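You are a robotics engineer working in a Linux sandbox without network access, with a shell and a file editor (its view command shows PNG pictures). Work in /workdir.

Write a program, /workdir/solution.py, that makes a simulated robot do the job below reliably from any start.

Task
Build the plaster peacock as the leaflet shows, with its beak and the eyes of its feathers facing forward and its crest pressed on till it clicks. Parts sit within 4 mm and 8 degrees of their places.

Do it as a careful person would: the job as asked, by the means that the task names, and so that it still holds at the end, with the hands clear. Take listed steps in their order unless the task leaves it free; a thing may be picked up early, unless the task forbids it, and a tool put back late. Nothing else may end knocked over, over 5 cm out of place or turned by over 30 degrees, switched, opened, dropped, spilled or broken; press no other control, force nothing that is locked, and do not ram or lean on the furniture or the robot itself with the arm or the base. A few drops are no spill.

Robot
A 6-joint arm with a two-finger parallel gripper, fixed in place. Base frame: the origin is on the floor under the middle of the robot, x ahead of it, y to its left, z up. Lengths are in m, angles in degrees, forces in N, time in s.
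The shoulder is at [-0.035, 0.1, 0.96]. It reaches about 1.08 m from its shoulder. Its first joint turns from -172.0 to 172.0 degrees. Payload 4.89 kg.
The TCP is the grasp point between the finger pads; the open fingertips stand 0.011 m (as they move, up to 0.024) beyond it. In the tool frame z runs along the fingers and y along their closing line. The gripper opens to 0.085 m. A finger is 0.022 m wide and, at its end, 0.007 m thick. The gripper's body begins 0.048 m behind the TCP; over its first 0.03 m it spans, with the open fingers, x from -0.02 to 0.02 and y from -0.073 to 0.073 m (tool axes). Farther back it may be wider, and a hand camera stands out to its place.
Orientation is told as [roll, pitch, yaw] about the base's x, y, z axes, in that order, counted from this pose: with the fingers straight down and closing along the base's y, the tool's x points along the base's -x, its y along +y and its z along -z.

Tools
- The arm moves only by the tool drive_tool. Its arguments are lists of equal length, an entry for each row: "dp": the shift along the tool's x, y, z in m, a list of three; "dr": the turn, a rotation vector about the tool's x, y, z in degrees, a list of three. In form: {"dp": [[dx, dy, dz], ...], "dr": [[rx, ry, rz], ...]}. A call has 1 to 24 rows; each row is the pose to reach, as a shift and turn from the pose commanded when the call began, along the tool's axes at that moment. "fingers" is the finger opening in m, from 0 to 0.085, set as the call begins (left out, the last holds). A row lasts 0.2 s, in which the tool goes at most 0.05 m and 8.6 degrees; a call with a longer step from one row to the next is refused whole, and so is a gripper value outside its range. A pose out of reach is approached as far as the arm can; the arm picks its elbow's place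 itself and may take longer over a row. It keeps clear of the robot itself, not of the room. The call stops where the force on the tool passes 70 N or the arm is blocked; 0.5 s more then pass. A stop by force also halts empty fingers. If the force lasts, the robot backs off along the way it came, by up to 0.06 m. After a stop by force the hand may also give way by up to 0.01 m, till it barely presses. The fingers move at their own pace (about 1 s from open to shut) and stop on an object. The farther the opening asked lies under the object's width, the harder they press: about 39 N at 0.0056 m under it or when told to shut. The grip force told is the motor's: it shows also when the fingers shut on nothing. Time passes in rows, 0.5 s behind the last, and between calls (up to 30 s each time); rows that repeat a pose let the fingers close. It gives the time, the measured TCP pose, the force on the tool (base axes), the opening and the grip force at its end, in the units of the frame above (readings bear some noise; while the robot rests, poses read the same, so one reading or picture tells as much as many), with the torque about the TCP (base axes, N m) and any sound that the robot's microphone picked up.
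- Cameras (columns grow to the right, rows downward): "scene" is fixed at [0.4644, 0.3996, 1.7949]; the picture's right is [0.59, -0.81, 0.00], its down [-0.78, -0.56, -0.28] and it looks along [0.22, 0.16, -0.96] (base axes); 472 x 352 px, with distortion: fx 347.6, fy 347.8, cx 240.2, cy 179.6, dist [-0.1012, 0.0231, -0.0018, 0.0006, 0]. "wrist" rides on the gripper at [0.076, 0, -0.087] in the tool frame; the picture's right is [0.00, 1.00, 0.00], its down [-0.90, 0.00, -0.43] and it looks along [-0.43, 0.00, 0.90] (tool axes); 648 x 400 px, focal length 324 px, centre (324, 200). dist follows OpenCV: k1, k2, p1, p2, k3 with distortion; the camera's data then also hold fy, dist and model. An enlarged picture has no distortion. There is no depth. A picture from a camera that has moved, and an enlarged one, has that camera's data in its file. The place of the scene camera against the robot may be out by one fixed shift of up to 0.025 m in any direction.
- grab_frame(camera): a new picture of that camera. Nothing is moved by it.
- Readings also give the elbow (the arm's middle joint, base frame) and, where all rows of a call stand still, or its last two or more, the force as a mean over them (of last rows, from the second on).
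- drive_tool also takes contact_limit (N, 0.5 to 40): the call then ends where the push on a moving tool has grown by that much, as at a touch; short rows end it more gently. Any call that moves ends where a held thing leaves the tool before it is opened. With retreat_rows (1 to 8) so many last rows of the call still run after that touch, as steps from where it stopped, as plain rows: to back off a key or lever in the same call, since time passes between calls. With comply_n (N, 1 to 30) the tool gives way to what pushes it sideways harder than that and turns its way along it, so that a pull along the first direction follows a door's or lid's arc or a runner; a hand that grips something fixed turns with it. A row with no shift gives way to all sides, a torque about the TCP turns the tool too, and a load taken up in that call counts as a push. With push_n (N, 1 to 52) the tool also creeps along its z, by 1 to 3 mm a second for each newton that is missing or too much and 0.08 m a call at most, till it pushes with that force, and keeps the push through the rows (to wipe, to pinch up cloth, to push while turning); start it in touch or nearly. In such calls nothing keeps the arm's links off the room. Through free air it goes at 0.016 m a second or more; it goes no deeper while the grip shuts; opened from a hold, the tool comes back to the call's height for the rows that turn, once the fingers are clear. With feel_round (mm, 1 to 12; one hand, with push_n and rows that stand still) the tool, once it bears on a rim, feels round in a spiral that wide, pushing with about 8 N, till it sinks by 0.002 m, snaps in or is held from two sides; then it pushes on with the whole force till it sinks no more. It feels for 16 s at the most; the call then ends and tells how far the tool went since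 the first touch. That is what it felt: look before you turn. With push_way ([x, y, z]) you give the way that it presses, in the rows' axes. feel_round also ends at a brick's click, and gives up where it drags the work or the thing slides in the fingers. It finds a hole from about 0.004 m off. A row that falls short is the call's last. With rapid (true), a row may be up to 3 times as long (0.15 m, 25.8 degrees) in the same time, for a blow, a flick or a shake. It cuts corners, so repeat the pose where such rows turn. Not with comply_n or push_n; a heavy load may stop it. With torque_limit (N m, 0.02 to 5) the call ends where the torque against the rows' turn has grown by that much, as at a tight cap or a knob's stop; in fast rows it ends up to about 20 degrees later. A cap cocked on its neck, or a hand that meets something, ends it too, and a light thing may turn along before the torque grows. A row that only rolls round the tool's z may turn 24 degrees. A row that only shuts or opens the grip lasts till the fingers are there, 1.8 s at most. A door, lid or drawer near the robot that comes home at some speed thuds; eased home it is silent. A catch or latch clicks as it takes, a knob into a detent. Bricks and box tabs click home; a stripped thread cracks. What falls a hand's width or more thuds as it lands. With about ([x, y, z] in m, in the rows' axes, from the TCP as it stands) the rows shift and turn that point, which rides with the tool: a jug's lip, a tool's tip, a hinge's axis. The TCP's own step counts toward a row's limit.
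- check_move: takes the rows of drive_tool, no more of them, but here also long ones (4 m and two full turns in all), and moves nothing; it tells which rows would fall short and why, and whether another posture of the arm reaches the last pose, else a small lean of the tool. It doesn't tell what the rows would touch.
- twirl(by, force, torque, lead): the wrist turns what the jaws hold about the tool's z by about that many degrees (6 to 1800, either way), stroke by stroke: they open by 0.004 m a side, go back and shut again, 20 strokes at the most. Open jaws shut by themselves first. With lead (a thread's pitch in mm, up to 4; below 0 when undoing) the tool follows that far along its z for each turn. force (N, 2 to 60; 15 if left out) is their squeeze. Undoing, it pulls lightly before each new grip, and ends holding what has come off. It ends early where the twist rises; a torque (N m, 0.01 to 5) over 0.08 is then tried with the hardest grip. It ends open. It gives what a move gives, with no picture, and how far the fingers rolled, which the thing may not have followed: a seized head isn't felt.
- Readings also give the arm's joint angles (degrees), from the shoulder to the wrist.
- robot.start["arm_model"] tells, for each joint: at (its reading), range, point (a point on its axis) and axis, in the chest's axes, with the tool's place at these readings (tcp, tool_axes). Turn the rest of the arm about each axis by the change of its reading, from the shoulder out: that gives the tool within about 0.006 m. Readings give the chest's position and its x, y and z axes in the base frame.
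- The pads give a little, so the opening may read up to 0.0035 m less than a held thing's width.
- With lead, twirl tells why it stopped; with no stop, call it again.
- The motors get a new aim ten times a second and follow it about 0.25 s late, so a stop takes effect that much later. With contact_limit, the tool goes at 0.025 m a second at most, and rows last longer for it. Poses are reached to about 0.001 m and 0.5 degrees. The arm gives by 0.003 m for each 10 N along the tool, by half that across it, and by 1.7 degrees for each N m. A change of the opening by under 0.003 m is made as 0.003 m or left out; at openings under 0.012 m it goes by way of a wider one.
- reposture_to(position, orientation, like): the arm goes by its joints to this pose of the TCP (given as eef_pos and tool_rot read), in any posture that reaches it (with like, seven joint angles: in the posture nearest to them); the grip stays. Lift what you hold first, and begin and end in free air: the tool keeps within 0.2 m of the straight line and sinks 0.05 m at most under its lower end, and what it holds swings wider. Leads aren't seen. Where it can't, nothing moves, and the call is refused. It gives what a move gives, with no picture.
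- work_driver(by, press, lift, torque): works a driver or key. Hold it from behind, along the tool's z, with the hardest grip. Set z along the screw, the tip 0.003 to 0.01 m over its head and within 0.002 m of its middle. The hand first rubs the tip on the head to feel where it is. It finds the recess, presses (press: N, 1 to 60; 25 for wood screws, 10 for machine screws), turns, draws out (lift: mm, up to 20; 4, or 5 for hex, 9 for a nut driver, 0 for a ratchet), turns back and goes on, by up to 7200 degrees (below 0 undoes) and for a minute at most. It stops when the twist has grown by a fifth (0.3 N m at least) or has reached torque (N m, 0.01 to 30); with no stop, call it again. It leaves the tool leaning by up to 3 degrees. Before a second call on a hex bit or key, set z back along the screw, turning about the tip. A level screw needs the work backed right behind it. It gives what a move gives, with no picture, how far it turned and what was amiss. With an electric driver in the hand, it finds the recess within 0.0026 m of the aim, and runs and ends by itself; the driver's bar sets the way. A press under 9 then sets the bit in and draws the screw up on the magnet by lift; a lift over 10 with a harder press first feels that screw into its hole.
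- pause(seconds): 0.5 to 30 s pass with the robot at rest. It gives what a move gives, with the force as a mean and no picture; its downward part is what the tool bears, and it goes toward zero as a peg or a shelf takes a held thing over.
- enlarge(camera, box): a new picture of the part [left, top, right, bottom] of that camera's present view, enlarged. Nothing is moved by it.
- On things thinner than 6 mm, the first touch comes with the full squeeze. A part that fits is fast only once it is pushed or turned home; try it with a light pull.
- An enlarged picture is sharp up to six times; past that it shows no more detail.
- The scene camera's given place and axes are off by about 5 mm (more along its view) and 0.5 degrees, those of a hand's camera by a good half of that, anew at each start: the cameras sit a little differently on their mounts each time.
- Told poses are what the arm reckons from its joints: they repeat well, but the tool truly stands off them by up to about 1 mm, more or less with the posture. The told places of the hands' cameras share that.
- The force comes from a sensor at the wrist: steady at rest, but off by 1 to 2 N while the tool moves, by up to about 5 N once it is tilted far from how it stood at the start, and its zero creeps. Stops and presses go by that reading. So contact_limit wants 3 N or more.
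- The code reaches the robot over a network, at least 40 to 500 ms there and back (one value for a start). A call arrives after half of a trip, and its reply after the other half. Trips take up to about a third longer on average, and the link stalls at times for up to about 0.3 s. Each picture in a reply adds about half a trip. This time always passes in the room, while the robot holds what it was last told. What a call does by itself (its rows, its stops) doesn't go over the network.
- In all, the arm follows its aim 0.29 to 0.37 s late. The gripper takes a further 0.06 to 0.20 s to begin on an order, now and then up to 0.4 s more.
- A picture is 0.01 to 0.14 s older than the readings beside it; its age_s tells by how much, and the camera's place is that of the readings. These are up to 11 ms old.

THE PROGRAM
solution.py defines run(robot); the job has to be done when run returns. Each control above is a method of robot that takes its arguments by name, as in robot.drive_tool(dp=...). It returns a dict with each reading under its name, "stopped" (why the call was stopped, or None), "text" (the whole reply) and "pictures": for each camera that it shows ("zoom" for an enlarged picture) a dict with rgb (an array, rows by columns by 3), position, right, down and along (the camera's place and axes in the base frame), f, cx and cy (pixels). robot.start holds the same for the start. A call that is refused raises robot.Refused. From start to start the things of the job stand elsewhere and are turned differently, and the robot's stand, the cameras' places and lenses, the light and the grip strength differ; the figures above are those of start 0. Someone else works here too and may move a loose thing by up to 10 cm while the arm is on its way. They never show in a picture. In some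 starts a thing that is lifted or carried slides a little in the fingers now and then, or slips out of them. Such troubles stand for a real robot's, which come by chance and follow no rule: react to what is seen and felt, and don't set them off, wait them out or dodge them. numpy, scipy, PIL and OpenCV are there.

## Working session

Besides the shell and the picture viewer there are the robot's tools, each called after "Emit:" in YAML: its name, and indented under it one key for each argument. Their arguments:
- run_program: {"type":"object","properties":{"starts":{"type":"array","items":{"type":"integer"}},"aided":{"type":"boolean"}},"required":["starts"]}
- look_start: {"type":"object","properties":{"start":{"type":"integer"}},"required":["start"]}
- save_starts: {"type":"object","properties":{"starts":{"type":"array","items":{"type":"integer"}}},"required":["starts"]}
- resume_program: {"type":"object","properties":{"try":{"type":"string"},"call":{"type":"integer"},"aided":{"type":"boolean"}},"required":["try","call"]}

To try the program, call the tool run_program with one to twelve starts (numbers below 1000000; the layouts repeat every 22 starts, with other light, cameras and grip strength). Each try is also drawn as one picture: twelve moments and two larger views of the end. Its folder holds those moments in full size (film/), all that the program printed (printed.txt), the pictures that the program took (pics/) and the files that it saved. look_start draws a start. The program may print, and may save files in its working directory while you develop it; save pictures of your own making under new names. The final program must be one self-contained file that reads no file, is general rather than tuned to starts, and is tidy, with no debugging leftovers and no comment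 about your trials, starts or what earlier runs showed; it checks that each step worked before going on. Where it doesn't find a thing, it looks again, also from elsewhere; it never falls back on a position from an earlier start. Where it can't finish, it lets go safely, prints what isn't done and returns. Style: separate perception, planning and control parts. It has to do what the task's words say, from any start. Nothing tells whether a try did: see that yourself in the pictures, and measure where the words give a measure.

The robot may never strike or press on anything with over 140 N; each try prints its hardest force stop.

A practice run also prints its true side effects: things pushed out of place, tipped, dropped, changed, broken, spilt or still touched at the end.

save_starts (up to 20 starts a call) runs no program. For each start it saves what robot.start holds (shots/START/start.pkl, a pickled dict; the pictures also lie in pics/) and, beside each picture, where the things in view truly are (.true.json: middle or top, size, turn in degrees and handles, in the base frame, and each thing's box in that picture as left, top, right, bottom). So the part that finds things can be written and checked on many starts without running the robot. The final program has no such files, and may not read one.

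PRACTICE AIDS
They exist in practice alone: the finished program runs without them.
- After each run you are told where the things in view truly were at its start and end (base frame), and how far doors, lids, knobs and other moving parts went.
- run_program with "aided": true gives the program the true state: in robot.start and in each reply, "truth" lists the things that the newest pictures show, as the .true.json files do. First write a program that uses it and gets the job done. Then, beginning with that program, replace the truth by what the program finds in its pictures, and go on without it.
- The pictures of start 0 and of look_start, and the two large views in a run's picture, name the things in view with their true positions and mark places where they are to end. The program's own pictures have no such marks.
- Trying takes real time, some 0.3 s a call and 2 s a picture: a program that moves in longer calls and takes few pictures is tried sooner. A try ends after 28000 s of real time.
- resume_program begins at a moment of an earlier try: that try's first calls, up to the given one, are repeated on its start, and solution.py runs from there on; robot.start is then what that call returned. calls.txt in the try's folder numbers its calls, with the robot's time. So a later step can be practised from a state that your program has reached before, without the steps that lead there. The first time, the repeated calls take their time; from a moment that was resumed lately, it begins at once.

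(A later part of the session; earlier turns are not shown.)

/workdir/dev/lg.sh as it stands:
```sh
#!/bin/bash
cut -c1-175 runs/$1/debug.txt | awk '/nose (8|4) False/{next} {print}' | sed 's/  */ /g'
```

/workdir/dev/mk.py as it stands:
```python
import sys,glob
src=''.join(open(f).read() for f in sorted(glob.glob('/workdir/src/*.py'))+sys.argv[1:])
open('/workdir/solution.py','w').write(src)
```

```bash
cd /workdir; cat src/c1_fit.py src/c3_find.py
```

```text
# ============================================================================
# Perception: pictures, paints, and fitting a model's edges to a picture
# ============================================================================

# Hue, its tolerance and the least saturation of the coloured paints.
HUES = {"blue": (222, 22, 0.33), "green": (113, 41, 0.33), "teal": (177, 24, 0.28), "pink": (336, 20, 0.3),
        "purple": (277, 36, 0.2), "yellow": (47, 16, 0.64), "gold": (44, 24, 0.6)}


def ramp(value, middle, width):
    return np.clip((value - middle) / width + 0.5, 0, 1)


def likeness(paint, hsv):
    """How much colours look like a paint: 0 to 1, or a relative brightness for the plain paints."""
    hue, saturation, value = hsv[..., 0], hsv[..., 1], hsv[..., 2]
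    if paint == "dark":
        return -np.log(value + 0.06)
    if paint == "wood":
        return 2.5 * np.log(value + 0.06)
    if paint == "white":
        return 0.6 * np.log(value + 0.06) - 3.5 * np.minimum(saturation, 0.45)
    middle, tolerance, least = HUES[paint]
    like = ramp(-abs((hue - middle + 180) % 360 - 180), -tolerance, 10) * ramp(saturation, least, 0.14)
    like *= ramp(value, 0.07, 0.04)
    if paint == "yellow":
        like = np.maximum(like, ramp(-abs(hue - 60), -15, 6) * ramp(saturation, 0.45, 0.1) * ramp(value, 0.15, 0.1))
    if paint in ("gold", "yellow"):
        glint = ramp(value, 0.8, 0.08) * ramp(-abs(hue - 58), -13, 6) * ramp(saturation, 0.2, 0.1)
        like = np.maximum(like, glint)
    if paint == "gold":
        like = np.maximum(like, ramp(value, 0.82, 0.06) * ramp(-saturation, -0.22, 0.1))
    return like


def shows_paint(paint, hsv):
    if paint == "white":
        return (hsv[..., 1] < 0.27) & (hsv[..., 2] > 0.22)
    return likeness(paint, hsv) > (1.2 if paint == "dark" else 0.5)


def told_camera(data):
    axes = np.array([data["right"], data["down"], data["along"]]).T
    return rigid(Rotation.from_matrix(axes).as_matrix(), data["position"])


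class Picture:
    """An undistorted picture with its camera; columns and rows count from the picture's corner."""

    def __init__(self, data, told, correction=np.eye(4), hand=None):
        self.told, self.camera = told, told @ correction
        self.f, self.centre = data["f"], np.array([data["cx"], data["cy"]])
        self.rgb = cv2.GaussianBlur(np.asarray(data["rgb"], np.float32) / 255, (0, 0), 0.7)
        self.size = np.array(self.rgb.shape[1::-1])
        self.hand, self.load = [hand] if hand else [], {}

    def with_hand(self, things):
        """The things and the hand; what it held is put where it was when the picture was taken."""
        return [self.load.get(thing, thing) for thing in things] + self.hand

    def project(self, points, camera=None):
        local = moved(inverse(self.camera if camera is None else camera), points)
        return self.centre + self.f * local[..., :2] / np.maximum(local[..., 2:], 0.01)

    def rays(self, pixels):
        flat = (pixels - self.centre) / self.f
        return unit(np.concatenate([flat, np.ones(flat.shape[:-1] + (1,))], -1)) @ self.camera[:3, :3].T

    def on_level(self, pixels, height):
        """Where the pixels' rays meet a level plane."""
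        rays = self.rays(pixels)
        return self.camera[:3, 3] + rays * (height - self.camera[2, 3]) / np.minimum(rays[..., 2:], -1e-3)

    def shows(self, pixels, border=0):
        return ((pixels >= border) & (pixels < self.size - border)).all(-1)

    def pixels_per_metre(self, point):
        return self.f / np.linalg.norm(point - self.camera[:3, 3])

    def colours(self, pixels):
        at = (pixels - 0.5).astype(np.float32)
        return cv2.remap(self.rgb, at[..., 0], at[..., 1], cv2.INTER_LINEAR, borderMode=cv2.BORDER_REPLICATE)

    def mask(self, paint):
        """Where a coloured paint shows without glare."""
        hsv = cv2.cvtColor(self.rgb, cv2.COLOR_RGB2HSV)
        return shows_paint(paint, hsv) & (hsv[..., 1] > (0.45 if paint == "gold" else 0.1))

    def first_hits(self, pixels, things):
        """For each pixel the depth, the thing and the paint that it should show."""
        rays = self.rays(pixels)
        depths = np.full(len(rays), np.inf)
        owners, paints = np.full(len(rays), None), np.full(len(rays), "", "U8")
        for thing in things:
            back = inverse(thing.pose)
            origin, local = moved(back, self.camera[:3, 3]), rays @ back[:3, :3].T
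            for piece in thing.kind.pieces:
                here = piece.ray_depths(origin, local)
                nearer = here < depths
                depths[nearer], owners[nearer], paints[nearer] = here[nearer], thing, piece.paint
        return depths, owners, paints


class Edges:
    """The edges that a thing should show in a picture, and where they are found within `reach` metres."""

    def __init__(self, thing, picture, others, reach):
        self.picture, self.height = picture, thing.kind.corners[-1, 2]
        self.scale = picture.pixels_per_metre(thing.middle)
        self._predict(thing, others, reach)
        self.found, self.seen = self.pixels.copy(), np.zeros(len(self.pixels), bool)
        if len(self.pixels):
            self._search(np.maximum(reach * self.scale + self.slacks, 2.5))

    def _predict(self, thing, others, reach):
        picture, rows = self.picture, []
        self.across, sideways = np.zeros(3), np.zeros(2)
        spacing = max(3.0, thing.kind.radius * self.scale / 28)
        eye = moved(inverse(thing.pose), picture.camera[:3, 3])
        for piece in thing.kind.pieces:
            if not piece.traced or (piece.printed and (piece.radius < reach or piece.edge_on(eye))):
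                continue
            flat = picture.project(moved(thing.pose, piece.points))
            order = cv2.convexHull(flat.astype(np.float32), returnPoints=False).ravel()
            a, b = order, np.roll(order, -1)
            lengths = np.linalg.norm(flat[b] - flat[a], axis=1) + 1e-9
            ends = np.cumsum(lengths)
            count = int(np.clip(ends[-1] / spacing, 4, 400))
            along = (np.arange(count) + 0.5) * ends[-1] / count
            side = np.searchsorted(ends, along)
            share = 1 - (ends[side] - along)[:, None] / lengths[side, None]
            normals = ((flat[b] - flat[a])[side] / lengths[side, None])[:, ::-1] * [1, -1]
            row = (piece.points[a[side]] * (1 - share) + piece.points[b[side]] * share, normals,
                   np.full(count, piece.paint, "U8"), np.full(count, piece.slack))
            if piece.edge_on(eye):  # The rounded ends of a blade fade into glare.
                faces = picture.project(moved(thing.pose, [piece.centre, piece.centre + piece.across * MM]))
                self.across, sideways = thing.pose[:3, :3] @ piece.across, unit(faces[1] - faces[0])
                row = [column[abs(normals @ sideways) > 0.97] for column in row]
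            rows.append(row)
        points, normals, paints, slacks = (np.concatenate(column) for column in zip(*rows))
        world = moved(thing.pose, points)
        pixels = picture.project(world)
        own = np.linalg.norm(world - picture.camera[:3, 3], axis=1)
        probes = np.concatenate([pixels + normals * offset for offset in (-0.8, 0.8, 3.0, 2.5 * MM * self.scale)])
        things = [thing] + picture.with_hand(other for other in others if other is not thing)
        depths, owners, met = (column.reshape(4, -1) for column in picture.first_hits(probes, things))
        in_front = (owners != thing) & (depths < own - 3 * MM)
        covered = in_front[1] | in_front[2] | (in_front[3] & (met[3] != "hand"))
        keep = (picture.shows(pixels, 4) & (owners[0] == thing) & (met[0] == paints) & ~covered
                & (met[1] != paints) & (met[2] != paints))
        self.points, self.normals, self.paints = points[keep], normals[keep], paints[keep]
        self.pixels, self.slacks, self.places = pixels[keep], slacks[keep] * self.scale, world[keep]
        self.flanks = abs(self.normals @ sideways) > 0.7

    def _search(self, reaches):
        offsets = np.arange(-np.ceil(reaches.max()) - 3, np.ceil(reaches.max()) + 3.1, 0.5)
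        line = self.pixels[:, None] + offsets[None, :, None] * self.normals[:, None]
        sideways = self.normals[:, None, ::-1] * [1, -1]
        profile = np.mean([self.picture.colours(line + k * sideways) for k in (-1, 0, 1)], axis=0)
        hsv = cv2.cvtColor(profile, cv2.COLOR_RGB2HSV)
        like = np.zeros(profile.shape[:2])
        for paint in set(self.paints):
            like[self.paints == paint] = likeness(paint, hsv[self.paints == paint])
        inner = offsets[3:-3]
        fall = like[:, :-6] - like[:, 6:]
        slope = np.linalg.norm(profile[:, 2:-4] - profile[:, 4:-2], axis=2)
        contrast = np.linalg.norm(profile[:, :-6] - profile[:, 6:], axis=2)
        fall[(abs(inner) > reaches[:, None] + 2) | (contrast < 0.05)] = 0
        score = np.clip(fall, 0, 1) * np.sqrt(slope) * np.exp(-0.5 * (inner / reaches[:, None]) ** 2)
        best = score.argmax(1)
        near = abs(inner - inner[best, None]) < 1.1
        best = np.where(near, slope, 0).argmax(1)
        near = abs(inner - inner[best, None]) < 1.1
        weights = near * (slope + 1e-6) ** 2
        self.found = self.pixels + self.normals * ((weights @ inner) / weights.sum(1))[:, None]
        self.seen = np.where(near, fall, 0).max(1) > 0.35

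    def misses(self, pose, camera=None):
        """By how many pixels the model at this pose misses each edge that was found.

        The flanks of a blade that is seen edge-on tell only of shifts across it.
        """
        shifts = moved(pose, self.points) - self.places
        shifts[self.flanks] = np.outer(shifts[self.flanks] @ self.across, self.across)
        return ((self.picture.project(self.places + shifts, camera) - self.found) * self.normals).sum(1)[self.seen]

    def residuals(self, pose, camera, reach, swells=(0.0,)):
        """Weighted misses; by `swells`, from its foot to its top, the thing looks bigger than its model."""
        swell = np.interp(self.points[self.seen, 2], np.linspace(0, self.height, len(swells)), swells)
        noise = np.hypot(0.4, 0.1 * MM * self.scale) + 3 * self.slacks[self.seen]
        width = np.maximum(1.5 * noise, reach * self.scale / 3)
        misses = self.misses(pose, camera) + swell * self.scale
        softened = np.sign(misses) * width * np.sqrt(np.log1p((misses / width) ** 2))
        return softened / noise / np.sqrt(max(1.0, len(misses) / 40))

    def counts(self, pose):
        """The numbers of a Match."""
        matched = abs(self.misses(pose)) < np.hypot(1.0, 0.45 * MM * self.scale) + self.slacks[self.seen]
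        return matched.sum(), len(self.points), (matched & (self.points[self.seen, 2] < 0.1 * MM)).sum()


class Match(namedtuple("Match", "found expected at_foot")):
    """How many edge points were found where the model expects them, and how many of these lie at its lower end."""

    @property
    def share(self):
        return self.found / max(self.expected, 20)

    @property
    def evidence(self):
        return 2 * self.found - self.expected


def fit(thing, pictures, others, spread, reaches=(4 * MM, 2 * MM, 1 * MM, 0.6 * MM), pivot=None):
    """Moves the thing to where the pictures show it; tells how many of its edges agree with them.

    `spread` tells how far it may be off along and about the axes of the `pivot` frame.
    """
    start, step = thing.pose, np.zeros(10)
    pivot = start if pivot is None else pivot
    rest = inverse(pivot) @ start
    for reach in reaches:
        edges = [Edges(thing, picture, others, reach) for picture in pictures]

        def residuals(x):
            pose = pivot @ twist(x[:6] * spread) @ rest
            return np.concatenate([x] + [e.residuals(pose, None, reach, x[6:] * 0.2 * MM) for e in edges])

        step = least_squares(residuals, step, max_nfev=12, xtol=1e-4, ftol=1e-4).x
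        thing.pose = pivot @ twist(step[:6] * spread) @ rest
    return Match(*np.sum([e.counts(thing.pose) for e in edges], axis=0))


def calibrate(plinth, pictures, others):
    """Finds the hand camera's error on its mount from pictures of the plinth; returns the correction."""
    spread = np.array([20 * MM, 20 * MM, 10 * MM, 0.05, 0.05, 5, 3 * MM, 3 * MM, 4 * MM, 0.4, 0.4, 0.4])
    start, step = plinth.pose, np.zeros(12)
    for reach in np.array([24, 18, 12, 8, 5, 3, 2, 1, 1]) * MM:
        edges = [Edges(plinth, picture, others, reach) for picture in pictures]

        def residuals(x):
            pose, correction = start @ twist((x * spread)[:6]), twist((x * spread)[6:])
            return np.concatenate([3 * x] + [e.residuals(pose, e.picture.told @ correction, max(reach, 2 * MM))
                                             for e in edges])

        step = least_squares(residuals, step, max_nfev=15).x
        plinth.pose, correction = start @ twist((step * spread)[:6]), twist((step * spread)[6:])
        for picture in pictures:
            picture.camera = picture.told @ correction
    return correction


# ============================================================================
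# Perception: finding things in pictures
# ============================================================================

Blob = namedtuple("Blob", "pixel area")


def silhouettes(picture, things, paints=None):
    """Where the things should show, with a narrow border; with `paints` only these pieces and the printed leaflet."""
    mask = np.zeros(picture.size[::-1], np.uint8)
    for thing in picture.with_hand(things):
        border = min(int(6 * MM * picture.pixels_per_metre(thing.middle)) + 2, 24)
        for piece in thing.kind.pieces:
            points = moved(thing.pose, piece.points)
            ahead = moved(inverse(picture.camera), points)[:, 2].mean() > 0.01
            if ahead and (paints is None or piece.paint in paints or thing.kind is LEAFLET):
                outline = cv2.convexHull(picture.project(points).astype(np.int32))
                cv2.fillConvexPoly(mask, outline, 1)
                cv2.polylines(mask, [outline], True, 1, border)
    return mask > 0


def strange_blobs(picture, paint, things):
    """Patches of a paint that none of the things accounts for, the largest first."""
    mask = (picture.mask(paint) & ~silhouettes(picture, things, HUES)).astype(np.uint8)
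    mask = cv2.morphologyEx(mask, cv2.MORPH_OPEN, np.ones((2, 2), np.uint8), anchor=(0, 0))
    _, _, stats, centres = cv2.connectedComponentsWithStats(mask)
    blobs = [Blob(centre + 1.5, area) for centre, area in zip(centres[1:], stats[1:, cv2.CC_STAT_AREA]) if area > 11]
    return sorted(blobs, key=lambda blob: -blob.area)


def sightings(picture, kind, world):
    """Points over the table where a patch of paint could be a thing of this kind, the likeliest first."""
    found = []
    for blob in strange_blobs(picture, kind.paint, world.things):
        point = picture.on_level(blob.pixel, world.level + kind.painted_centre[2] / 2)
        share = blob.area / picture.pixels_per_metre(point) ** 2 / kind.painted_area
        if 0.2 < share < 4 and world.table.look_up(world.table.outline, point) and picture.shows(blob.pixel, 8):
            found.append((abs(math.log(share)), point))
    return [point for _, point in sorted(found, key=lambda pair: pair[0])]


class Patch:
    """A coarse grid of pixels round a point, for comparing guesses at a thing with what the picture shows."""

    def __init__(self, picture, kind, point, others):
        self.picture, self.kind = picture, kind
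        middle, half = picture.project(point), 1.25 * kind.radius * picture.pixels_per_metre(point)
        grid = np.linspace(-half, half, 44)
        pixels = middle + np.stack(np.meshgrid(grid, grid), -1).reshape(-1, 2)
        pixels = pixels[picture.shows(pixels)]
        self.pixels, self.depths = pixels, picture.first_hits(pixels, picture.with_hand(others))[0]
        hsv = cv2.cvtColor(picture.colours(pixels[None]), cv2.COLOR_RGB2HSV)[0]
        self.seen = {piece.paint: shows_paint(piece.paint, hsv) for piece in kind.pieces}
        cells, free = tuple(pixels.astype(int).T[::-1]), ~silhouettes(picture, others, HUES)
        painted = np.any([picture.mask(paint) for paint in self.seen if paint in HUES], axis=0)
        painted = cv2.morphologyEx(painted.astype(np.uint8), cv2.MORPH_CLOSE, np.ones((5, 5), np.uint8))
        labels = cv2.connectedComponents(painted * free)[1][cells] * picture.mask(kind.paint)[cells]
        votes = np.bincount(labels, (labels > 0) / (np.sum((pixels - middle) ** 2, axis=1) / half ** 2 + 0.03), 2)
        self.free, self.own = free[cells], labels == max(votes.argmax(), 1)

    def paints(self, pose):
        depths, _, paints = self.picture.first_hits(self.pixels, [Thing(self.kind, pose)])
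        return np.where(depths < self.depths, paints, "")

    def centred(self, pose):
        """The pose shifted over the table till its paint lies where the picture has it."""
        drawn = (self.paints(pose) == self.kind.paint) & self.free
        if not drawn.any() or not self.own.any():
            return pose
        height = moved(pose, self.kind.painted_centre)[2]
        here, there = (self.picture.on_level(self.pixels[mask].mean(0), height) for mask in (drawn, self.own))
        return rigid(position=there - here) @ pose

    def agreement(self, pose):
        """The share of the pixels in which the thing at this pose shows as the picture has it."""
        paints = self.paints(pose)
        plain = (paints != "") & (paints != self.kind.paint) & ~self.seen[self.kind.paint]
        exact = np.any([(paints == paint) & seen for paint, seen in self.seen.items()], axis=0)
        return (exact.sum() + 0.6 * (plain & ~exact).sum()) / max(((paints != "") | self.own).sum(), 1)


def on_table(thing, pictures, others, reaches=(6 * MM, 3 * MM, 1.5 * MM, 1 * MM), spread=8 * MM):
    """Fits a thing that rests on something level."""
    upright = thing.kind.turned and abs(thing.pose[2, 2]) > 0.9
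    spreads = (spread, spread, 0.4 * MM, 0.3, 0.3, 0.01 if upright else min(8, 70 * spread / thing.kind.radius))
    return fit(thing, pictures, others, spreads, reaches, rigid(position=thing.middle))


def in_block(feather, pictures, others):
    """Fits a feather in a drying block, whose sockets are wide enough for it to lean."""
    spread = (0.7 * MM, 0.7 * MM, 0.4 * MM, 3, 3, 3)
    return fit(feather, pictures, others, spread, pivot=feather.pose @ shift(z=BLOCK_DEPTH / 2))


def resting_poses(patch, point, level):
    """Guesses at a thing that rests at a level and shows round a point."""
    kind, picture = patch.kind, patch.picture
    for rest in kind.rests[:1] if kind is PLINTH else kind.rests:
        for yaw in range(0, 15 if kind.turned and abs(rest[2, 2]) > 0.9 else 360, 15):
            pose = standing(0, 0, level, yaw) @ rest
            centre = moved(pose, kind.painted_centre)
            yield patch.centred(rigid(position=picture.on_level(picture.project(point), centre[2]) - centre) @ pose)


def leaning_poses(patch, point, others):
    """Guesses at a feather that leans in one of the blocks and shows round a point."""
    kind, picture, waist = patch.kind, patch.picture, shift(z=BLOCK_DEPTH / 2)
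    for seat in block_seats(others if kind.name == "feather" else []):
        middle = moved(seat.pose, kind.painted_centre)
        if math.dist(*picture.project([middle, point])) < 35 * MM * picture.pixels_per_metre(middle):
            for across, along in itertools.product((-8, 0, 8), repeat=2):
                if across or along:
                    yield seat.pose @ waist @ turn("x", across) @ turn("y", along) @ inverse(waist)


def recognise(kind, picture, point, level, others):
    """The thing of this kind that shows round a point, resting at a level or in a block, and its score from 0 to 1."""
    patch, results = Patch(picture, kind, point, others), []

    def refine(start, method):
        thing = Thing(kind, start)
        match = method(thing, [picture], others)
        results.append((patch.agreement(thing.pose) - 0.03 * (method is in_block), match, thing, method))

    def best():
        most = max(20, *(result[1].expected for result in results))
        return max(results, key=lambda result: result[0] + result[1].evidence / most / 3)

    for method, guesses, count in ((on_table, resting_poses(patch, point, level), 5),
                                   (in_block, leaning_poses(patch, point, others), 2)):
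        starts = []
        for pose in sorted(guesses, key=patch.agreement, reverse=True):
            if len(starts) < count and all(gap(pose, other)[1] > 40 for other in starts):
                starts.append(pose)
                refine(pose, method)
    _, _, thing, method = best()
    refine(kind.laid(thing.pose @ turn("z", 180), moved(thing.pose, kind.points)[:, 2].min()), method)
    agreement, match, thing, _ = best()
    sight = unit(picture.camera[:3, 3] - thing.middle)
    if kind.name == "feather" and abs(sight @ thing.pose[:3, 1]) < 0.2:  # Seen edge-on, it may face either way.
        return thing, 0.0
    return thing, (agreement + match.share) / 2


def find_plinth(pictures):
    """The plinth, from pictures taken at several places; None if it is in fewer than two of them."""
    marks = [(blob, picture) for picture in pictures for blob in strange_blobs(picture, PLINTH.paint, [])[:3]]
    pairs = sorted(itertools.combinations(marks, 2), key=lambda pair: -min(blob.area for blob, _ in pair))
    for (blob, picture), (other_blob, other) in pairs:
        if other is picture:
            continue
        rays = np.c_[picture.rays(blob.pixel), -other.rays(other_blob.pixel)]
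        base = other.camera[:3, 3] - picture.camera[:3, 3]
        depths = np.linalg.lstsq(rays, base, rcond=None)[0]
        share = blob.area * (depths[0] / picture.f) ** 2 / PLINTH.painted_area
        if np.linalg.norm(rays @ depths - base) > 20 * MM or depths.min() < 0.1 or not 0.25 < share < 3:
            continue
        point = picture.camera[:3, 3] + rays[:, 0] * depths[0]
        plinth, _ = recognise(PLINTH, picture, point, point[2] - PLINTH.painted_centre[2], [])
        spread = (20 * MM, 20 * MM, 20 * MM, 0.01, 0.01, 8)
        fit(plinth, pictures, [], spread, np.array([16, 12, 8, 5, 3]) * MM)
        if Patch(picture, PLINTH, point, []).agreement(plinth.pose) > 0.6:
            return plinth
    return None


def map_table(world, pictures):
    """Learns the table's colour round the plinth and marks where its top is; returns each picture's bare pixels."""
    table = world.table
    places = np.dstack([table.places(), np.full(table.usable.shape, world.level)])
    around = abs(np.linalg.norm(places - world.one_of(PLINTH).pose[:3, 3], axis=-1) - 0.17) < 0.04
    seen, bare, masks = np.zeros_like(around), np.zeros_like(around), []
    for picture in pictures:
        pixels = picture.project(places)
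        cells = tuple(np.clip(pixels, 0, picture.size - 1).astype(int).transpose(2, 0, 1)[::-1])
        visible = picture.shows(pixels) & ~silhouettes(picture, world.things)[cells]
        hsv = cv2.cvtColor(picture.rgb, cv2.COLOR_RGB2HSV)
        samples = hsv[cells][visible & around]
        if len(samples) > 200:
            hue, saturation, _ = np.median(samples[samples[:, 1] >= np.median(samples[:, 1])], axis=0)
        masks.append((abs(hsv[..., 0] - hue) < 16) & (hsv[..., 1] > 0.62 * saturation))
        seen, bare = seen | visible, bare | (visible & masks[-1][cells])
    speck = np.ones((4, 4), np.uint8)
    _, labels = cv2.connectedComponents(cv2.morphologyEx(bare.astype(np.uint8), cv2.MORPH_OPEN, speck))
    top = np.isin(labels, labels[around & (labels > 0)])
    outline = np.zeros(top.shape, np.uint8)
    cv2.fillConvexPoly(outline, cv2.convexHull(np.argwhere(top)[:, ::-1].astype(np.int32)), 1)
    table.outline = outline > 0
    table.usable = table.outline & (cv2.morphologyEx((seen & ~bare).astype(np.uint8), cv2.MORPH_OPEN, speck) == 0)
    return masks


def find_leaflet(world, pictures, bare_masks):
    """The leaflet, by the edges of its board against the bare table; None if there are none such."""
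    table, corners = world.table, LEAFLET.pieces[0].points
    width, up = corners[:, 0].max(), unit(corners[corners[:, 2].argmax()] * (0, 1, 1))
    rim = [((x, 0, 0), up) for x in np.linspace(-0.95, 0.95, 20) * width]
    rim += [(up * along + (side * width, 0, 0), (-side, 0, 0)) for along in np.linspace(0.02, 0.16, 8) for side in (-1, 1)]
    points, inward = (np.array(column, float) for column in zip(*rim))
    probes = np.stack([points + 13 * MM * inward, points - 13 * MM * inward])
    edge = cv2.morphologyEx(table.usable.astype(np.uint8), cv2.MORPH_GRADIENT, np.ones((3, 3), np.uint8)) > 0
    edge[1::2] = edge[:, 1::2] = False
    feet = np.c_[table.places()[edge], np.full(edge.sum(), world.level)]
    open_masks = [~silhouettes(picture, world.things) for picture in pictures]
    best, best_pose = 0.0, None
    for yaw in range(0, 360, 3):
        places = feet[table.look_up(table.outline, feet + moved(turn("z", yaw), (0, 0.06, 0)))]
        scores = np.zeros(len(places))
        for picture, bare, clear in zip(pictures, bare_masks, open_masks):
            pixels = picture.project(places[:, None, None] + moved(turn("z", yaw), probes))
            columns, rows = np.moveaxis(np.clip(pixels, 0, picture.size - 1).astype(int), -1, 0)
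            valid, is_bare = (picture.shows(pixels) & clear[rows, columns]).all(1), bare[rows, columns]
            scores += (valid & ~is_bare[:, 0] & is_bare[:, 1]).mean(1) - (valid & is_bare[:, 0]).mean(1)
        if scores.max(initial=0) > best:
            best, best_pose = scores.max(), standing(*places[scores.argmax()], yaw)
    if best < 0.6:
        return None
    leaflet = Thing(LEAFLET, best_pose)
    on_table(leaflet, pictures, world.things, np.array([16, 10, 6]) * MM)
    return leaflet


def seat_in_blocks(world, pictures, held=None):
    """Seats the standing feathers in their drying blocks, which are looked for under them where need be."""
    for feather in [thing for thing in world.without(held) if thing.kind.name == "feather" and thing.pose[2, 2] > 0.9]:
        if world.built_in(feather):
            continue
        if not block_seat(world, feather):
            tried = []
            for socket, yaw in itertools.product(BLOCK_SOCKETS, (0, 90)):
                block = Thing(BLOCK, feather.pose @ turn("z", yaw) @ inverse(socket))
                share = on_table(block, pictures, world.things, np.array([14, 8, 4, 3]) * MM).share
                holds = np.linalg.norm((block.pose @ socket - feather.pose)[:3, 3]) < 10 * MM
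                tried.append((share * holds, block))
            share, block = max(tried, key=lambda pair: pair[0])
            if share > 0.55:
                overlapped = [old for old in world.all_of(BLOCK) if gap(old.pose, block.pose)[0] < 0.12]
                world.things = world.without(*overlapped) + [block]
        feather.seat = block_seat(world, feather)
        if feather.seat and lean(feather.pose[:3, 2]) < 1.5:
            feather.pose = feather.seat.pose


def block_seat(world, feather):
    near = [seat for seat in block_seats(world.things) if gap(seat.pose, feather.pose)[0] < 10 * MM]
    return min(near, key=lambda seat: gap(seat.pose, feather.pose)[1], default=None)


def fit_seated(thing, pictures, others, heights):
    """Fits a thing in its seat, which it may not have reached the bottom of; the likeliest height comes first."""
    home, results = thing.home(), []
    spread = (0.7 * MM, 0.7 * MM, 2 * MM, 2, 2, 0.01 if thing.kind.turned else 2)
    reaches = np.array([4, 2, 1, 0.6] if thing.kind.name == "feather" else [2, 1.2, 0.6]) * MM
    for height in heights:
        thing.pose = home @ shift(z=height)
        match = fit(thing, pictures, others, spread, reaches, home @ shift(z=thing.seat.depth * 0.7))
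        results.append((match, thing.pose))
        if match.share > 0.85:
            break
    match, thing.pose = max(results, key=lambda result: result[0].evidence)
    return match


def fit_held(thing, pivot, picture, others, known=False, firm=False):
    """Fits a thing between the pads, where it may have slid or swung.

    `known` says that it has been measured there before, and `firm` that its depth is known by touch.
    """
    start, results = thing.pose, []
    spread = np.array([2 * MM, 0.5 * MM, (0.2 if firm else 1.5) * MM, 1, 3, 0.01 if thing.kind.turned else 1])
    guesses = itertools.product((0,) if firm else (0, 6, 12, 18), (0, -5, 5, -10, 10, -17, 17, -25, 25))
    guesses = [(0.1 * bool(slide or swing) + slide / 150 + abs(swing) / 100, slide, swing, 1) for slide, swing in guesses]
    for doubt, slide, swing, freedom in sorted(guesses + [(-0.06, 0, 0, 0.25)] * known):
        thing.pose = pivot @ turn("y", swing) @ shift(z=slide * MM) @ inverse(pivot) @ start
        match = fit(thing, [picture], others, spread * freedom, np.array([6, 3, 1.5, 0.8, 0.6]) * MM, pivot)
        tip = thing.kind.name == "feather" and match.at_foot >= 2
        results.append((match.share + 0.5 * tip - doubt, match, thing.pose))
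        if freedom == 1 and match.share + 0.2 * tip > 0.9:
            break
    _, match, thing.pose = max(results, key=lambda result: result[0])
    return match
```

```bash
cd /workdir; python dev/mk.py dev/debug.py; wc -l solution.py
```

```text
2374 solution.py
```

Emit:
run_program:
  starts: [223,224,225,226,229,230,231,232]
  aided: true

```text
start 223: the program ran to its end; ended at 728 s after 374 calls; force stops 0; side effects: none; picture: runs/033_start223/film.png
truly, at the start (base frame, m): peacock plinth middle [0.46, 0.601, 0.788], turned -45.0 degrees; peacock body middle [0.435, 0.433, 0.761], turned -113.0 degrees; peacock neck middle [0.572, 0.376, 0.784], turned -83.0 degrees; green tail feather middle [0.353, 0.842, 0.81], turned -20.0 degrees; yellow tail feather middle [0.751, 0.474, 0.81], turned -37.0 degrees; pink tail feather middle [0.24, 0.884, 0.81], turned -20.0 degrees; purple tail feather middle [0.799, 0.438, 0.81], turned -37.0 degrees; pink tail feather middle [0.703, 0.51, 0.81], turned -37.0 degrees; yellow tail feather middle [0.409, 0.822, 0.81], turned -20.0 degrees; green tail feather middle [0.297, 0.863, 0.81], turned -20.0 degrees; peacock crest middle [0.54, 0.427, 0.749], turned -114.0 degrees
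truly, at the end (base frame, m): peacock plinth middle [0.46, 0.601, 0.788], turned -45.0 degrees; peacock body middle [0.442, 0.522, 0.783], turned -17.0 degrees; peacock neck middle [0.572, 0.376, 0.784], turned -83.0 degrees; green tail feather middle [0.551, 0.57, 0.821], turned -45.0 degrees; yellow tail feather middle [0.443, 0.677, 0.848], turned -45.0 degrees; pink tail feather middle [0.464, 0.656, 0.866], turned -45.0 degrees; purple tail feather middle [0.49, 0.631, 0.872], turned -45.0 degrees; pink tail feather middle [0.515, 0.605, 0.866], turned -45.0 degrees; yellow tail feather middle [0.535, 0.585, 0.848], turned -45.0 degrees; green tail feather middle [0.428, 0.692, 0.821], turned -45.0 degrees; peacock crest middle [0.54, 0.427, 0.749], turned -114.0 degrees
Trouble: the body has slipped out of the fingers.
Trouble: there is no way to bring the body to its place.
Trouble: the plinth's place is unclear.
Trouble: there is no way to bring the body to its place.
Trouble: there is no way to bring the body to its place.
Not done: body, neck, crest.

start 224: the program ran to its end; ended at 875 s after 397 calls; force stops 0; side effects: none; picture: runs/033_start224/film.png
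truly, at the start (base frame, m): peacock plinth middle [0.46, 0.598, 0.788], turned 43.0 degrees; peacock body middle [0.239, 0.748, 0.761], turned -91.0 degrees; peacock neck middle [0.435, 0.384, 0.784], turned 86.0 degrees; green tail feather middle [0.381, 0.791, 0.81], turned -54.0 degrees; yellow tail feather middle [0.663, 0.366, 0.81], turned -48.0 degrees; pink tail feather middle [0.31, 0.887, 0.81], turned -54.0 degrees; purple tail feather middle [0.703, 0.321, 0.81], turned -48.0 degrees; pink tail feather middle [0.623, 0.411, 0.81], turned -48.0 degrees; yellow tail feather middle [0.416, 0.742, 0.81], turned -54.0 degrees; green tail feather middle [0.346, 0.839, 0.81], turned -54.0 degrees; peacock crest middle [0.24, 0.609, 0.749], turned 65.0 degrees; drying block middle [0.643, 0.388, 0.755], turned -48.0 degrees
truly, at the end (base frame, m): peacock plinth middle [0.431, 0.569, 0.788], turned 14.0 degrees; peacock body middle [0.434, 0.558, 0.784], turned 13.0 degrees; peacock neck middle [0.438, 0.541, 0.832], turned 12.0 degrees; green tail feather middle [0.337, 0.589, 0.821], turned 14.0 degrees; yellow tail feather middle [0.358, 0.595, 0.848], turned 14.0 degrees; pink tail feather middle [0.386, 0.601, 0.866], turned 14.0 degrees; purple tail feather middle [0.42, 0.61, 0.872], turned 13.0 degrees; pink tail feather middle [0.456, 0.618, 0.866], turned 14.0 degrees; yellow tail feather middle [0.484, 0.625, 0.848], turned 14.0 degrees; green tail feather middle [0.505, 0.63, 0.821], turned 14.0 degrees; peacock crest middle [0.436, 0.547, 0.879], turned -118.0 degrees
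The peacock is built.

start 225: the program ran to its end; ended at 873 s after 396 calls; force stops 0; side effects: none; picture: runs/033_start225/film.png
truly, at the start (base frame, m): peacock plinth middle [0.542, 0.672, 0.788], turned -137.0 degrees; peacock body middle [0.308, 0.94, 0.761], turned -81.0 degrees; peacock neck middle [0.699, 0.357, 0.784], turned -35.0 degrees; green tail feather middle [0.289, 0.77, 0.81], turned -33.0 degrees; yellow tail feather middle [0.734, 0.465, 0.81], turned -47.0 degrees; pink tail feather middle [0.188, 0.834, 0.81], turned -33.0 degrees; purple tail feather middle [0.775, 0.422, 0.81], turned -47.0 degrees; pink tail feather middle [0.693, 0.509, 0.81], turned -47.0 degrees; yellow tail feather middle [0.339, 0.737, 0.81], turned -33.0 degrees; green tail feather middle [0.238, 0.802, 0.81], turned -33.0 degrees; peacock crest middle [0.574, 0.427, 0.749], turned -33.0 degrees
truly, at the end (base frame, m): peacock plinth middle [0.514, 0.642, 0.788], turned 173.0 degrees; peacock body middle [0.516, 0.653, 0.784], turned 173.0 degrees; peacock neck middle [0.518, 0.67, 0.832], turned 173.0 degrees; green tail feather middle [0.595, 0.59, 0.821], turned 173.0 degrees; yellow tail feather middle [0.574, 0.593, 0.848], turned 173.0 degrees; pink tail feather middle [0.545, 0.596, 0.866], turned 173.0 degrees; purple tail feather middle [0.51, 0.6, 0.872], turned 173.0 degrees; pink tail feather middle [0.473, 0.605, 0.866], turned 173.0 degrees; yellow tail feather middle [0.444, 0.608, 0.848], turned 173.0 degrees; green tail feather middle [0.423, 0.61, 0.821], turned 173.0 degrees; peacock crest middle [0.517, 0.664, 0.879], turned 139.0 degrees
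The peacock is built.

start 226: the program ran to its end; ended at 793 s after 409 calls; force stops 0; side effects: none; picture: runs/033_start226/film.png
truly, at the start (base frame, m): peacock plinth middle [0.479, 0.537, 0.788], turned -46.0 degrees; peacock body middle [0.247, 0.754, 0.761], turned -62.0 degrees; peacock neck middle [0.617, 0.444, 0.784], turned 26.0 degrees; green tail feather middle [0.532, 0.731, 0.81], turned -46.0 degrees; yellow tail feather middle [0.774, 0.511, 0.81], turned -59.0 degrees; pink tail feather middle [0.448, 0.817, 0.81], turned -46.0 degrees; purple tail feather middle [0.805, 0.46, 0.81], turned -59.0 degrees; pink tail feather middle [0.744, 0.563, 0.81], turned -59.0 degrees; yellow tail feather middle [0.574, 0.688, 0.81], turned -46.0 degrees; green tail feather middle [0.49, 0.774, 0.81], turned -46.0 degrees; peacock crest middle [0.839, 0.307, 0.749], turned 90.0 degrees
truly, at the end (base frame, m): peacock plinth middle [0.479, 0.537, 0.788], turned -46.0 degrees; peacock body middle [0.471, 0.53, 0.784], turned -47.0 degrees; peacock neck middle [0.458, 0.518, 0.832], turned -47.0 degrees; green tail feather middle [0.449, 0.629, 0.821], turned -46.0 degrees; yellow tail feather middle [0.464, 0.613, 0.848], turned -46.0 degrees; pink tail feather middle [0.534, 0.541, 0.866], turned -46.0 degrees; purple tail feather middle [0.51, 0.567, 0.872], turned -46.0 degrees; pink tail feather middle [0.484, 0.592, 0.866], turned -46.0 degrees; yellow tail feather middle [0.554, 0.52, 0.848], turned -46.0 degrees; green tail feather middle [0.569, 0.504, 0.821], turned -46.0 degrees; peacock crest middle [0.463, 0.522, 0.879], turned 134.0 degrees
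Trouble: the purple feather does not find its seat.
The peacock is built.

start 229: the program ran to its end; ended at 763 s after 375 calls; force stops 0; side effects: none; picture: runs/033_start229/film.png
truly, at the start (base frame, m): peacock plinth middle [0.521, 0.653, 0.788], turned -139.0 degrees; peacock body middle [0.43, 0.895, 0.761], turned -95.0 degrees; peacock neck middle [0.458, 0.488, 0.784], turned -100.0 degrees; green tail feather middle [0.316, 0.742, 0.81], turned -21.0 degrees; yellow tail feather middle [0.774, 0.509, 0.81], turned -17.0 degrees; pink tail feather middle [0.204, 0.784, 0.81], turned -21.0 degrees; purple tail feather middle [0.831, 0.491, 0.81], turned -17.0 degrees; pink tail feather middle [0.717, 0.527, 0.81], turned -17.0 degrees; yellow tail feather middle [0.372, 0.721, 0.81], turned -21.0 degrees; green tail feather middle [0.26, 0.763, 0.81], turned -21.0 degrees; peacock crest middle [0.518, 0.427, 0.749], turned -168.0 degrees
truly, at the end (base frame, m): peacock plinth middle [0.52, 0.624, 0.788], turned 173.0 degrees; peacock body middle [0.521, 0.636, 0.784], turned 176.0 degrees; peacock neck middle [0.522, 0.652, 0.832], turned 176.0 degrees; green tail feather middle [0.6, 0.572, 0.821], turned 173.0 degrees; yellow tail feather middle [0.579, 0.574, 0.848], turned 173.0 degrees; pink tail feather middle [0.479, 0.587, 0.866], turned 173.0 degrees; purple tail feather middle [0.514, 0.582, 0.872], turned 172.0 degrees; pink tail feather middle [0.55, 0.578, 0.866], turned 173.0 degrees; yellow tail feather middle [0.45, 0.59, 0.848], turned 173.0 degrees; green tail feather middle [0.429, 0.594, 0.821], turned 173.0 degrees; peacock crest middle [0.522, 0.646, 0.879], turned 8.0 degrees
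The peacock is built.

start 230: the program ran to its end; ended at 790 s after 396 calls; force stops 0; side effects: none; picture: runs/033_start230/film.png
truly, at the start (base frame, m): peacock plinth middle [0.532, 0.596, 0.788], turned -137.0 degrees; peacock body middle [0.416, 0.444, 0.761], turned -35.0 degrees; peacock neck middle [0.83, 0.336, 0.784], turned -78.0 degrees; green tail feather middle [0.352, 0.704, 0.81], turned -30.0 degrees; yellow tail feather middle [0.632, 0.339, 0.81], turned -54.0 degrees; pink tail feather middle [0.249, 0.765, 0.81], turned -30.0 degrees; purple tail feather middle [0.667, 0.29, 0.81], turned -54.0 degrees; pink tail feather middle [0.597, 0.387, 0.81], turned -54.0 degrees; yellow tail feather middle [0.404, 0.674, 0.81], turned -30.0 degrees; green tail feather middle [0.301, 0.734, 0.81], turned -30.0 degrees; peacock crest middle [0.656, 0.444, 0.749], turned -21.0 degrees; drying block middle [0.615, 0.363, 0.755], turned -54.0 degrees
truly, at the end (base frame, m): peacock plinth middle [0.544, 0.582, 0.788], turned 175.0 degrees; peacock body middle [0.544, 0.593, 0.784], turned 175.0 degrees; peacock neck middle [0.546, 0.61, 0.832], turned 175.0 degrees; green tail feather middle [0.454, 0.549, 0.821], turned 175.0 degrees; yellow tail feather middle [0.605, 0.534, 0.848], turned 175.0 degrees; pink tail feather middle [0.576, 0.537, 0.866], turned 175.0 degrees; purple tail feather middle [0.54, 0.54, 0.872], turned 174.0 degrees; pink tail feather middle [0.504, 0.544, 0.866], turned 175.0 degrees; yellow tail feather middle [0.475, 0.546, 0.848], turned 175.0 degrees; green tail feather middle [0.626, 0.532, 0.821], turned 175.0 degrees; peacock crest middle [0.545, 0.604, 0.879], turned -160.0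 degrees
The peacock is built.

start 231: the program ran to its end; ended at 797 s after 394 calls; force stops 0; side effects: none; picture: runs/033_start231/film.png
truly, at the start (base frame, m): peacock plinth middle [0.491, 0.521, 0.788], turned 52.0 degrees; peacock body middle [0.678, 0.594, 0.761], turned -100.0 degrees; peacock neck middle [0.803, 0.443, 0.784], turned -161.0 degrees; green tail feather middle [0.364, 0.739, 0.81], turned -28.0 degrees; yellow tail feather middle [0.729, 0.323, 0.81], turned -42.0 degrees; pink tail feather middle [0.257, 0.795, 0.81], turned -28.0 degrees; purple tail feather middle [0.773, 0.283, 0.81], turned -42.0 degrees; pink tail feather middle [0.684, 0.363, 0.81], turned -42.0 degrees; yellow tail feather middle [0.417, 0.711, 0.81], turned -28.0 degrees; green tail feather middle [0.31, 0.767, 0.81], turned -28.0 degrees; peacock crest middle [0.587, 0.433, 0.749], turned -129.0 degrees
truly, at the end (base frame, m): peacock plinth middle [0.504, 0.506, 0.788], turned 72.0 degrees; peacock body middle [0.515, 0.503, 0.784], turned 73.0 degrees; peacock neck middle [0.531, 0.498, 0.832], turned 73.0 degrees; green tail feather middle [0.438, 0.436, 0.821], turned 72.0 degrees; yellow tail feather middle [0.484, 0.581, 0.848], turned 72.0 degrees; pink tail feather middle [0.474, 0.553, 0.866], turned 72.0 degrees; purple tail feather middle [0.464, 0.518, 0.872], turned 72.0 degrees; pink tail feather middle [0.453, 0.484, 0.866], turned 72.0 degrees; yellow tail feather middle [0.445, 0.457, 0.848], turned 72.0 degrees; green tail feather middle [0.49, 0.601, 0.821], turned 72.0 degrees; peacock crest middle [0.525, 0.499, 0.879], turned -41.0 degrees
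The neck has been moved.
The peacock is built.

start 232: the program ran to its end; ended at 792 s after 405 calls; force stops 0; side effects: none; picture: runs/033_start232/film.png
truly, at the start (base frame, m): peacock plinth middle [0.543, 0.687, 0.788], turned 12.0 degrees; peacock body middle [0.45, 0.893, 0.761], turned 28.0 degrees; peacock neck middle [0.817, 0.494, 0.784], turned -109.0 degrees; green tail feather middle [0.3, 0.828, 0.81], turned -24.0 degrees; yellow tail feather middle [0.742, 0.455, 0.81], turned -46.0 degrees; pink tail feather middle [0.191, 0.878, 0.81], turned -24.0 degrees; purple tail feather middle [0.784, 0.412, 0.81], turned -46.0 degrees; pink tail feather middle [0.7, 0.498, 0.81], turned -46.0 degrees; yellow tail feather middle [0.355, 0.803, 0.81], turned -24.0 degrees; green tail feather middle [0.246, 0.853, 0.81], turned -24.0 degrees; peacock crest middle [0.443, 0.549, 0.749], turned -1.0 degrees
truly, at the end (base frame, m): peacock plinth middle [0.514, 0.656, 0.788], turned -28.0 degrees; peacock body middle [0.508, 0.646, 0.784], turned -28.0 degrees; peacock neck middle [0.5, 0.631, 0.832], turned -28.0 degrees; green tail feather middle [0.457, 0.734, 0.821], turned -28.0 degrees; yellow tail feather middle [0.591, 0.663, 0.848], turned -28.0 degrees; pink tail feather middle [0.565, 0.677, 0.866], turned -28.0 degrees; purple tail feather middle [0.534, 0.693, 0.872], turned -28.0 degrees; pink tail feather middle [0.502, 0.711, 0.866], turned -28.0 degrees; yellow tail feather middle [0.476, 0.724, 0.848], turned -28.0 degrees; green tail feather middle [0.609, 0.652, 0.821], turned -28.0 degrees; peacock crest middle [0.503, 0.636, 0.879], turned 120.0 degrees
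The peacock is built.
```

```bash
cd /workdir; dev/lg.sh 033_start223 | sed -n '/TAKE body/,$p' | grep -v "fit_seated .* feather" | head -90
```

```text
 863 c240 TAKE body 1 [435.4 431.2 762.1]
 874 c244 #[82] on_table body 0.93/128 [-1.2 -2.1 0.5 0.5 -0.3 0.2] TRUE [-0.2 1. -1.5] tilt 0/0.6
 883 c248 close_on body cost 0.12 tool [ 0. -3.4 31.4 15.7 15.7 -89. ] w 49.5/50.7 sq 21
 893 c250 #[83] fit_held body 0.56/130 [ 0.5 -0.8 0.5 0. -1. -1.3] TRUE [-0.5 2. -1.3] tilt 0/1.4
 893 c250 PUT body 1
 905 c251 SAYS ['stopped in row 11: the held thing left the tool; the commanded pose is now the measured one']
 905 c251 TROUBLE the arm was held up: stopped in row 11: the held thing left the tool; the commanded pose is now the measured one
 905 c251 TROUBLE the body has slipped out of the fingers
 905 c251 STOCK
 918 c256 #[84, 85] on_table plinth 0.51/292 [ 0.2 -0. -0. -0.1 -0.2 0.6] TRUE [ 0.3 0.3 -0.4] tilt 0/0.2
 937 c262 #87 recognise plinth 0.66 at [461.4 601.6 785.3] yaw -46 up 1.00
 950 c266 #[89, 90] on_table plinth 0.60/228 [-1.1 9.7 0.1 -0. 0.1 -2.1] TRUE [-0.1 0.7 -0.6] tilt 0/0.1
 963 c270 #[91, 92] on_table plinth 0.90/237 [-0. 0.3 -0.2 -0.1 -0. -1.1] TRUE [ 0. 0.2 -0.3] tilt 0/0.2
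 975 c273 #94 recognise body 0.60 at [459.1 523.2 762.4] yaw 158 up 1.00
 993 c279 #99 recognise body 0.59 at [448.9 528.2 762.8] yaw -17 up 1.00
1001 c282 #101 recognise body 0.59 at [443.3 537.4 762.8] yaw -18 up 1.00
1012 c285 #103 recognise body 0.71 at [443.2 519.9 762. ] yaw -19 up 1.00
1022 c288 #[93, 98, 100] on_table block 0.88/304 [ 1.4 -0.3 0.1 0.1 0. -0.2] 
1022 c288 #[93, 98, 100] on_table block 0.97/321 [ 1.4 -1.4 0.1 0.1 0. 0.1] 
1022 c288 missing [] blocks 2 corr [-0.2 1.6 1.2 -0.4 0. 0.2]
1025 c288 TROUBLE there is no way to bring the body to its place
1025 c288 STOCK
1043 c292 #[106, 107] on_table plinth 0.48/284 [ 0.3 0. 0.1 -0. -0.1 0.8] TRUE [-0.1 0.3 -0.5] tilt 0/0.1
1064 c298 #108 recognise plinth 0.65 at [460.5 603.9 784.5] yaw -45 up 1.00
1080 c302 #[111, 112] on_table plinth 0.16/346 [ -0.6 -14.1 0.2 0.3 0.2 2.4] TRUE [-0.6 14.6 -0.7] tilt 0/0.4
1080 c302 TROUBLE the plinth's place is unclear
1080 c302 STOCK
1091 c306 #[113, 114] on_table plinth 0.18/359 [ -0.2 -14.5 0.2 0.3 0.1 6.2] TRUE [ 0.1 15. -0.8] tilt 0/0.3
1109 c312 #116 recognise plinth 0.66 at [462.3 601.7 784.3] yaw -45 up 1.00
1124 c316 #[118, 119] on_table plinth 0.49/294 [-1.6 -0.4 -0.1 -0.1 -0.2 3. ] TRUE [ 0.7 0.1 -0.3] tilt 0/0.2
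1135 c320 #[120, 121] on_table plinth 0.85/255 [ 0.4 -0.2 0.1 -0. -0.1 0.5] TRUE [ 0.2 0.3 -0.5] tilt 0/0.1
1146 c323 #123 recognise body 0.59 at [459.4 524.6 762.7] yaw -18 up 1.00
1168 c330 #129 recognise body 0.58 at [448.9 528.5 762.8] yaw -17 up 1.00
1178 c333 #131 recognise body 0.59 at [443.4 537.1 762.8] yaw -18 up 1.00
1189 c336 #133 recognise body 0.69 at [443.4 520.1 762. ] yaw -19 up 1.00
1199 c339 #[122, 128, 130] on_table block 0.90/308 [-0. 0.1 0.1 0. 0. 0. ] 
1200 c339 #[122, 128, 130] on_table block 0.97/320 [-0.1 -0. 0.1 0.1 0. 0.1] 
1200 c339 missing [] blocks 2 corr [-0.2 1.6 1.2 -0.4 0. 0.2]
1203 c339 TROUBLE there is no way to bring the body to its place
1203 c339 STOCK
1217 c343 #[136, 137] on_table plinth 0.51/281 [-0. -0.5 0.2 -0. -0.2 0.3] TRUE [ 0.3 0.8 -0.6] tilt 0/0.2
1235 c349 #139 recognise plinth 0.66 at [462.1 601.1 784.8] yaw -44 up 1.00
1250 c353 #[141, 142] on_table plinth 0.45/304 [-0.1 -1.8 -0.1 -0. -0.1 5.5] TRUE [-0.1 0.4 -0.4] tilt 0/0.1
1265 c357 #[143, 144] on_table plinth 0.89/235 [-0.5 0.4 -0.3 -0.1 -0.1 -1.1] TRUE [ 0.4 -0. -0.2] tilt 0/0.2
1275 c360 #146 recognise body 0.61 at [459.3 523.1 762.4] yaw 158 up 1.00
1295 c367 #152 recognise body 0.59 at [449.1 528.6 762.8] yaw -17 up 1.00
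1303 c370 #154 recognise body 0.59 at [443.2 537.2 762.8] yaw -18 up 1.00
1313 c373 #156 recognise body 0.73 at [443.6 520. 761.9] yaw -19 up 1.00
1313 c373 #[145, 151, 153] on_table block 0.90/307 [-0. 0.1 0.1 0.1 0. 0.2] 
1313 c373 #[145, 151, 153] on_table block 0.97/318 [0.2 0.4 0.1 0.1 0. 0.1] 
1313 c373 missing [] blocks 2 corr [-0.2 1.6 1.2 -0.4 0. 0.2]
1316 c373 TROUBLE there is no way to bring the body to its place
1325 c374 END
```

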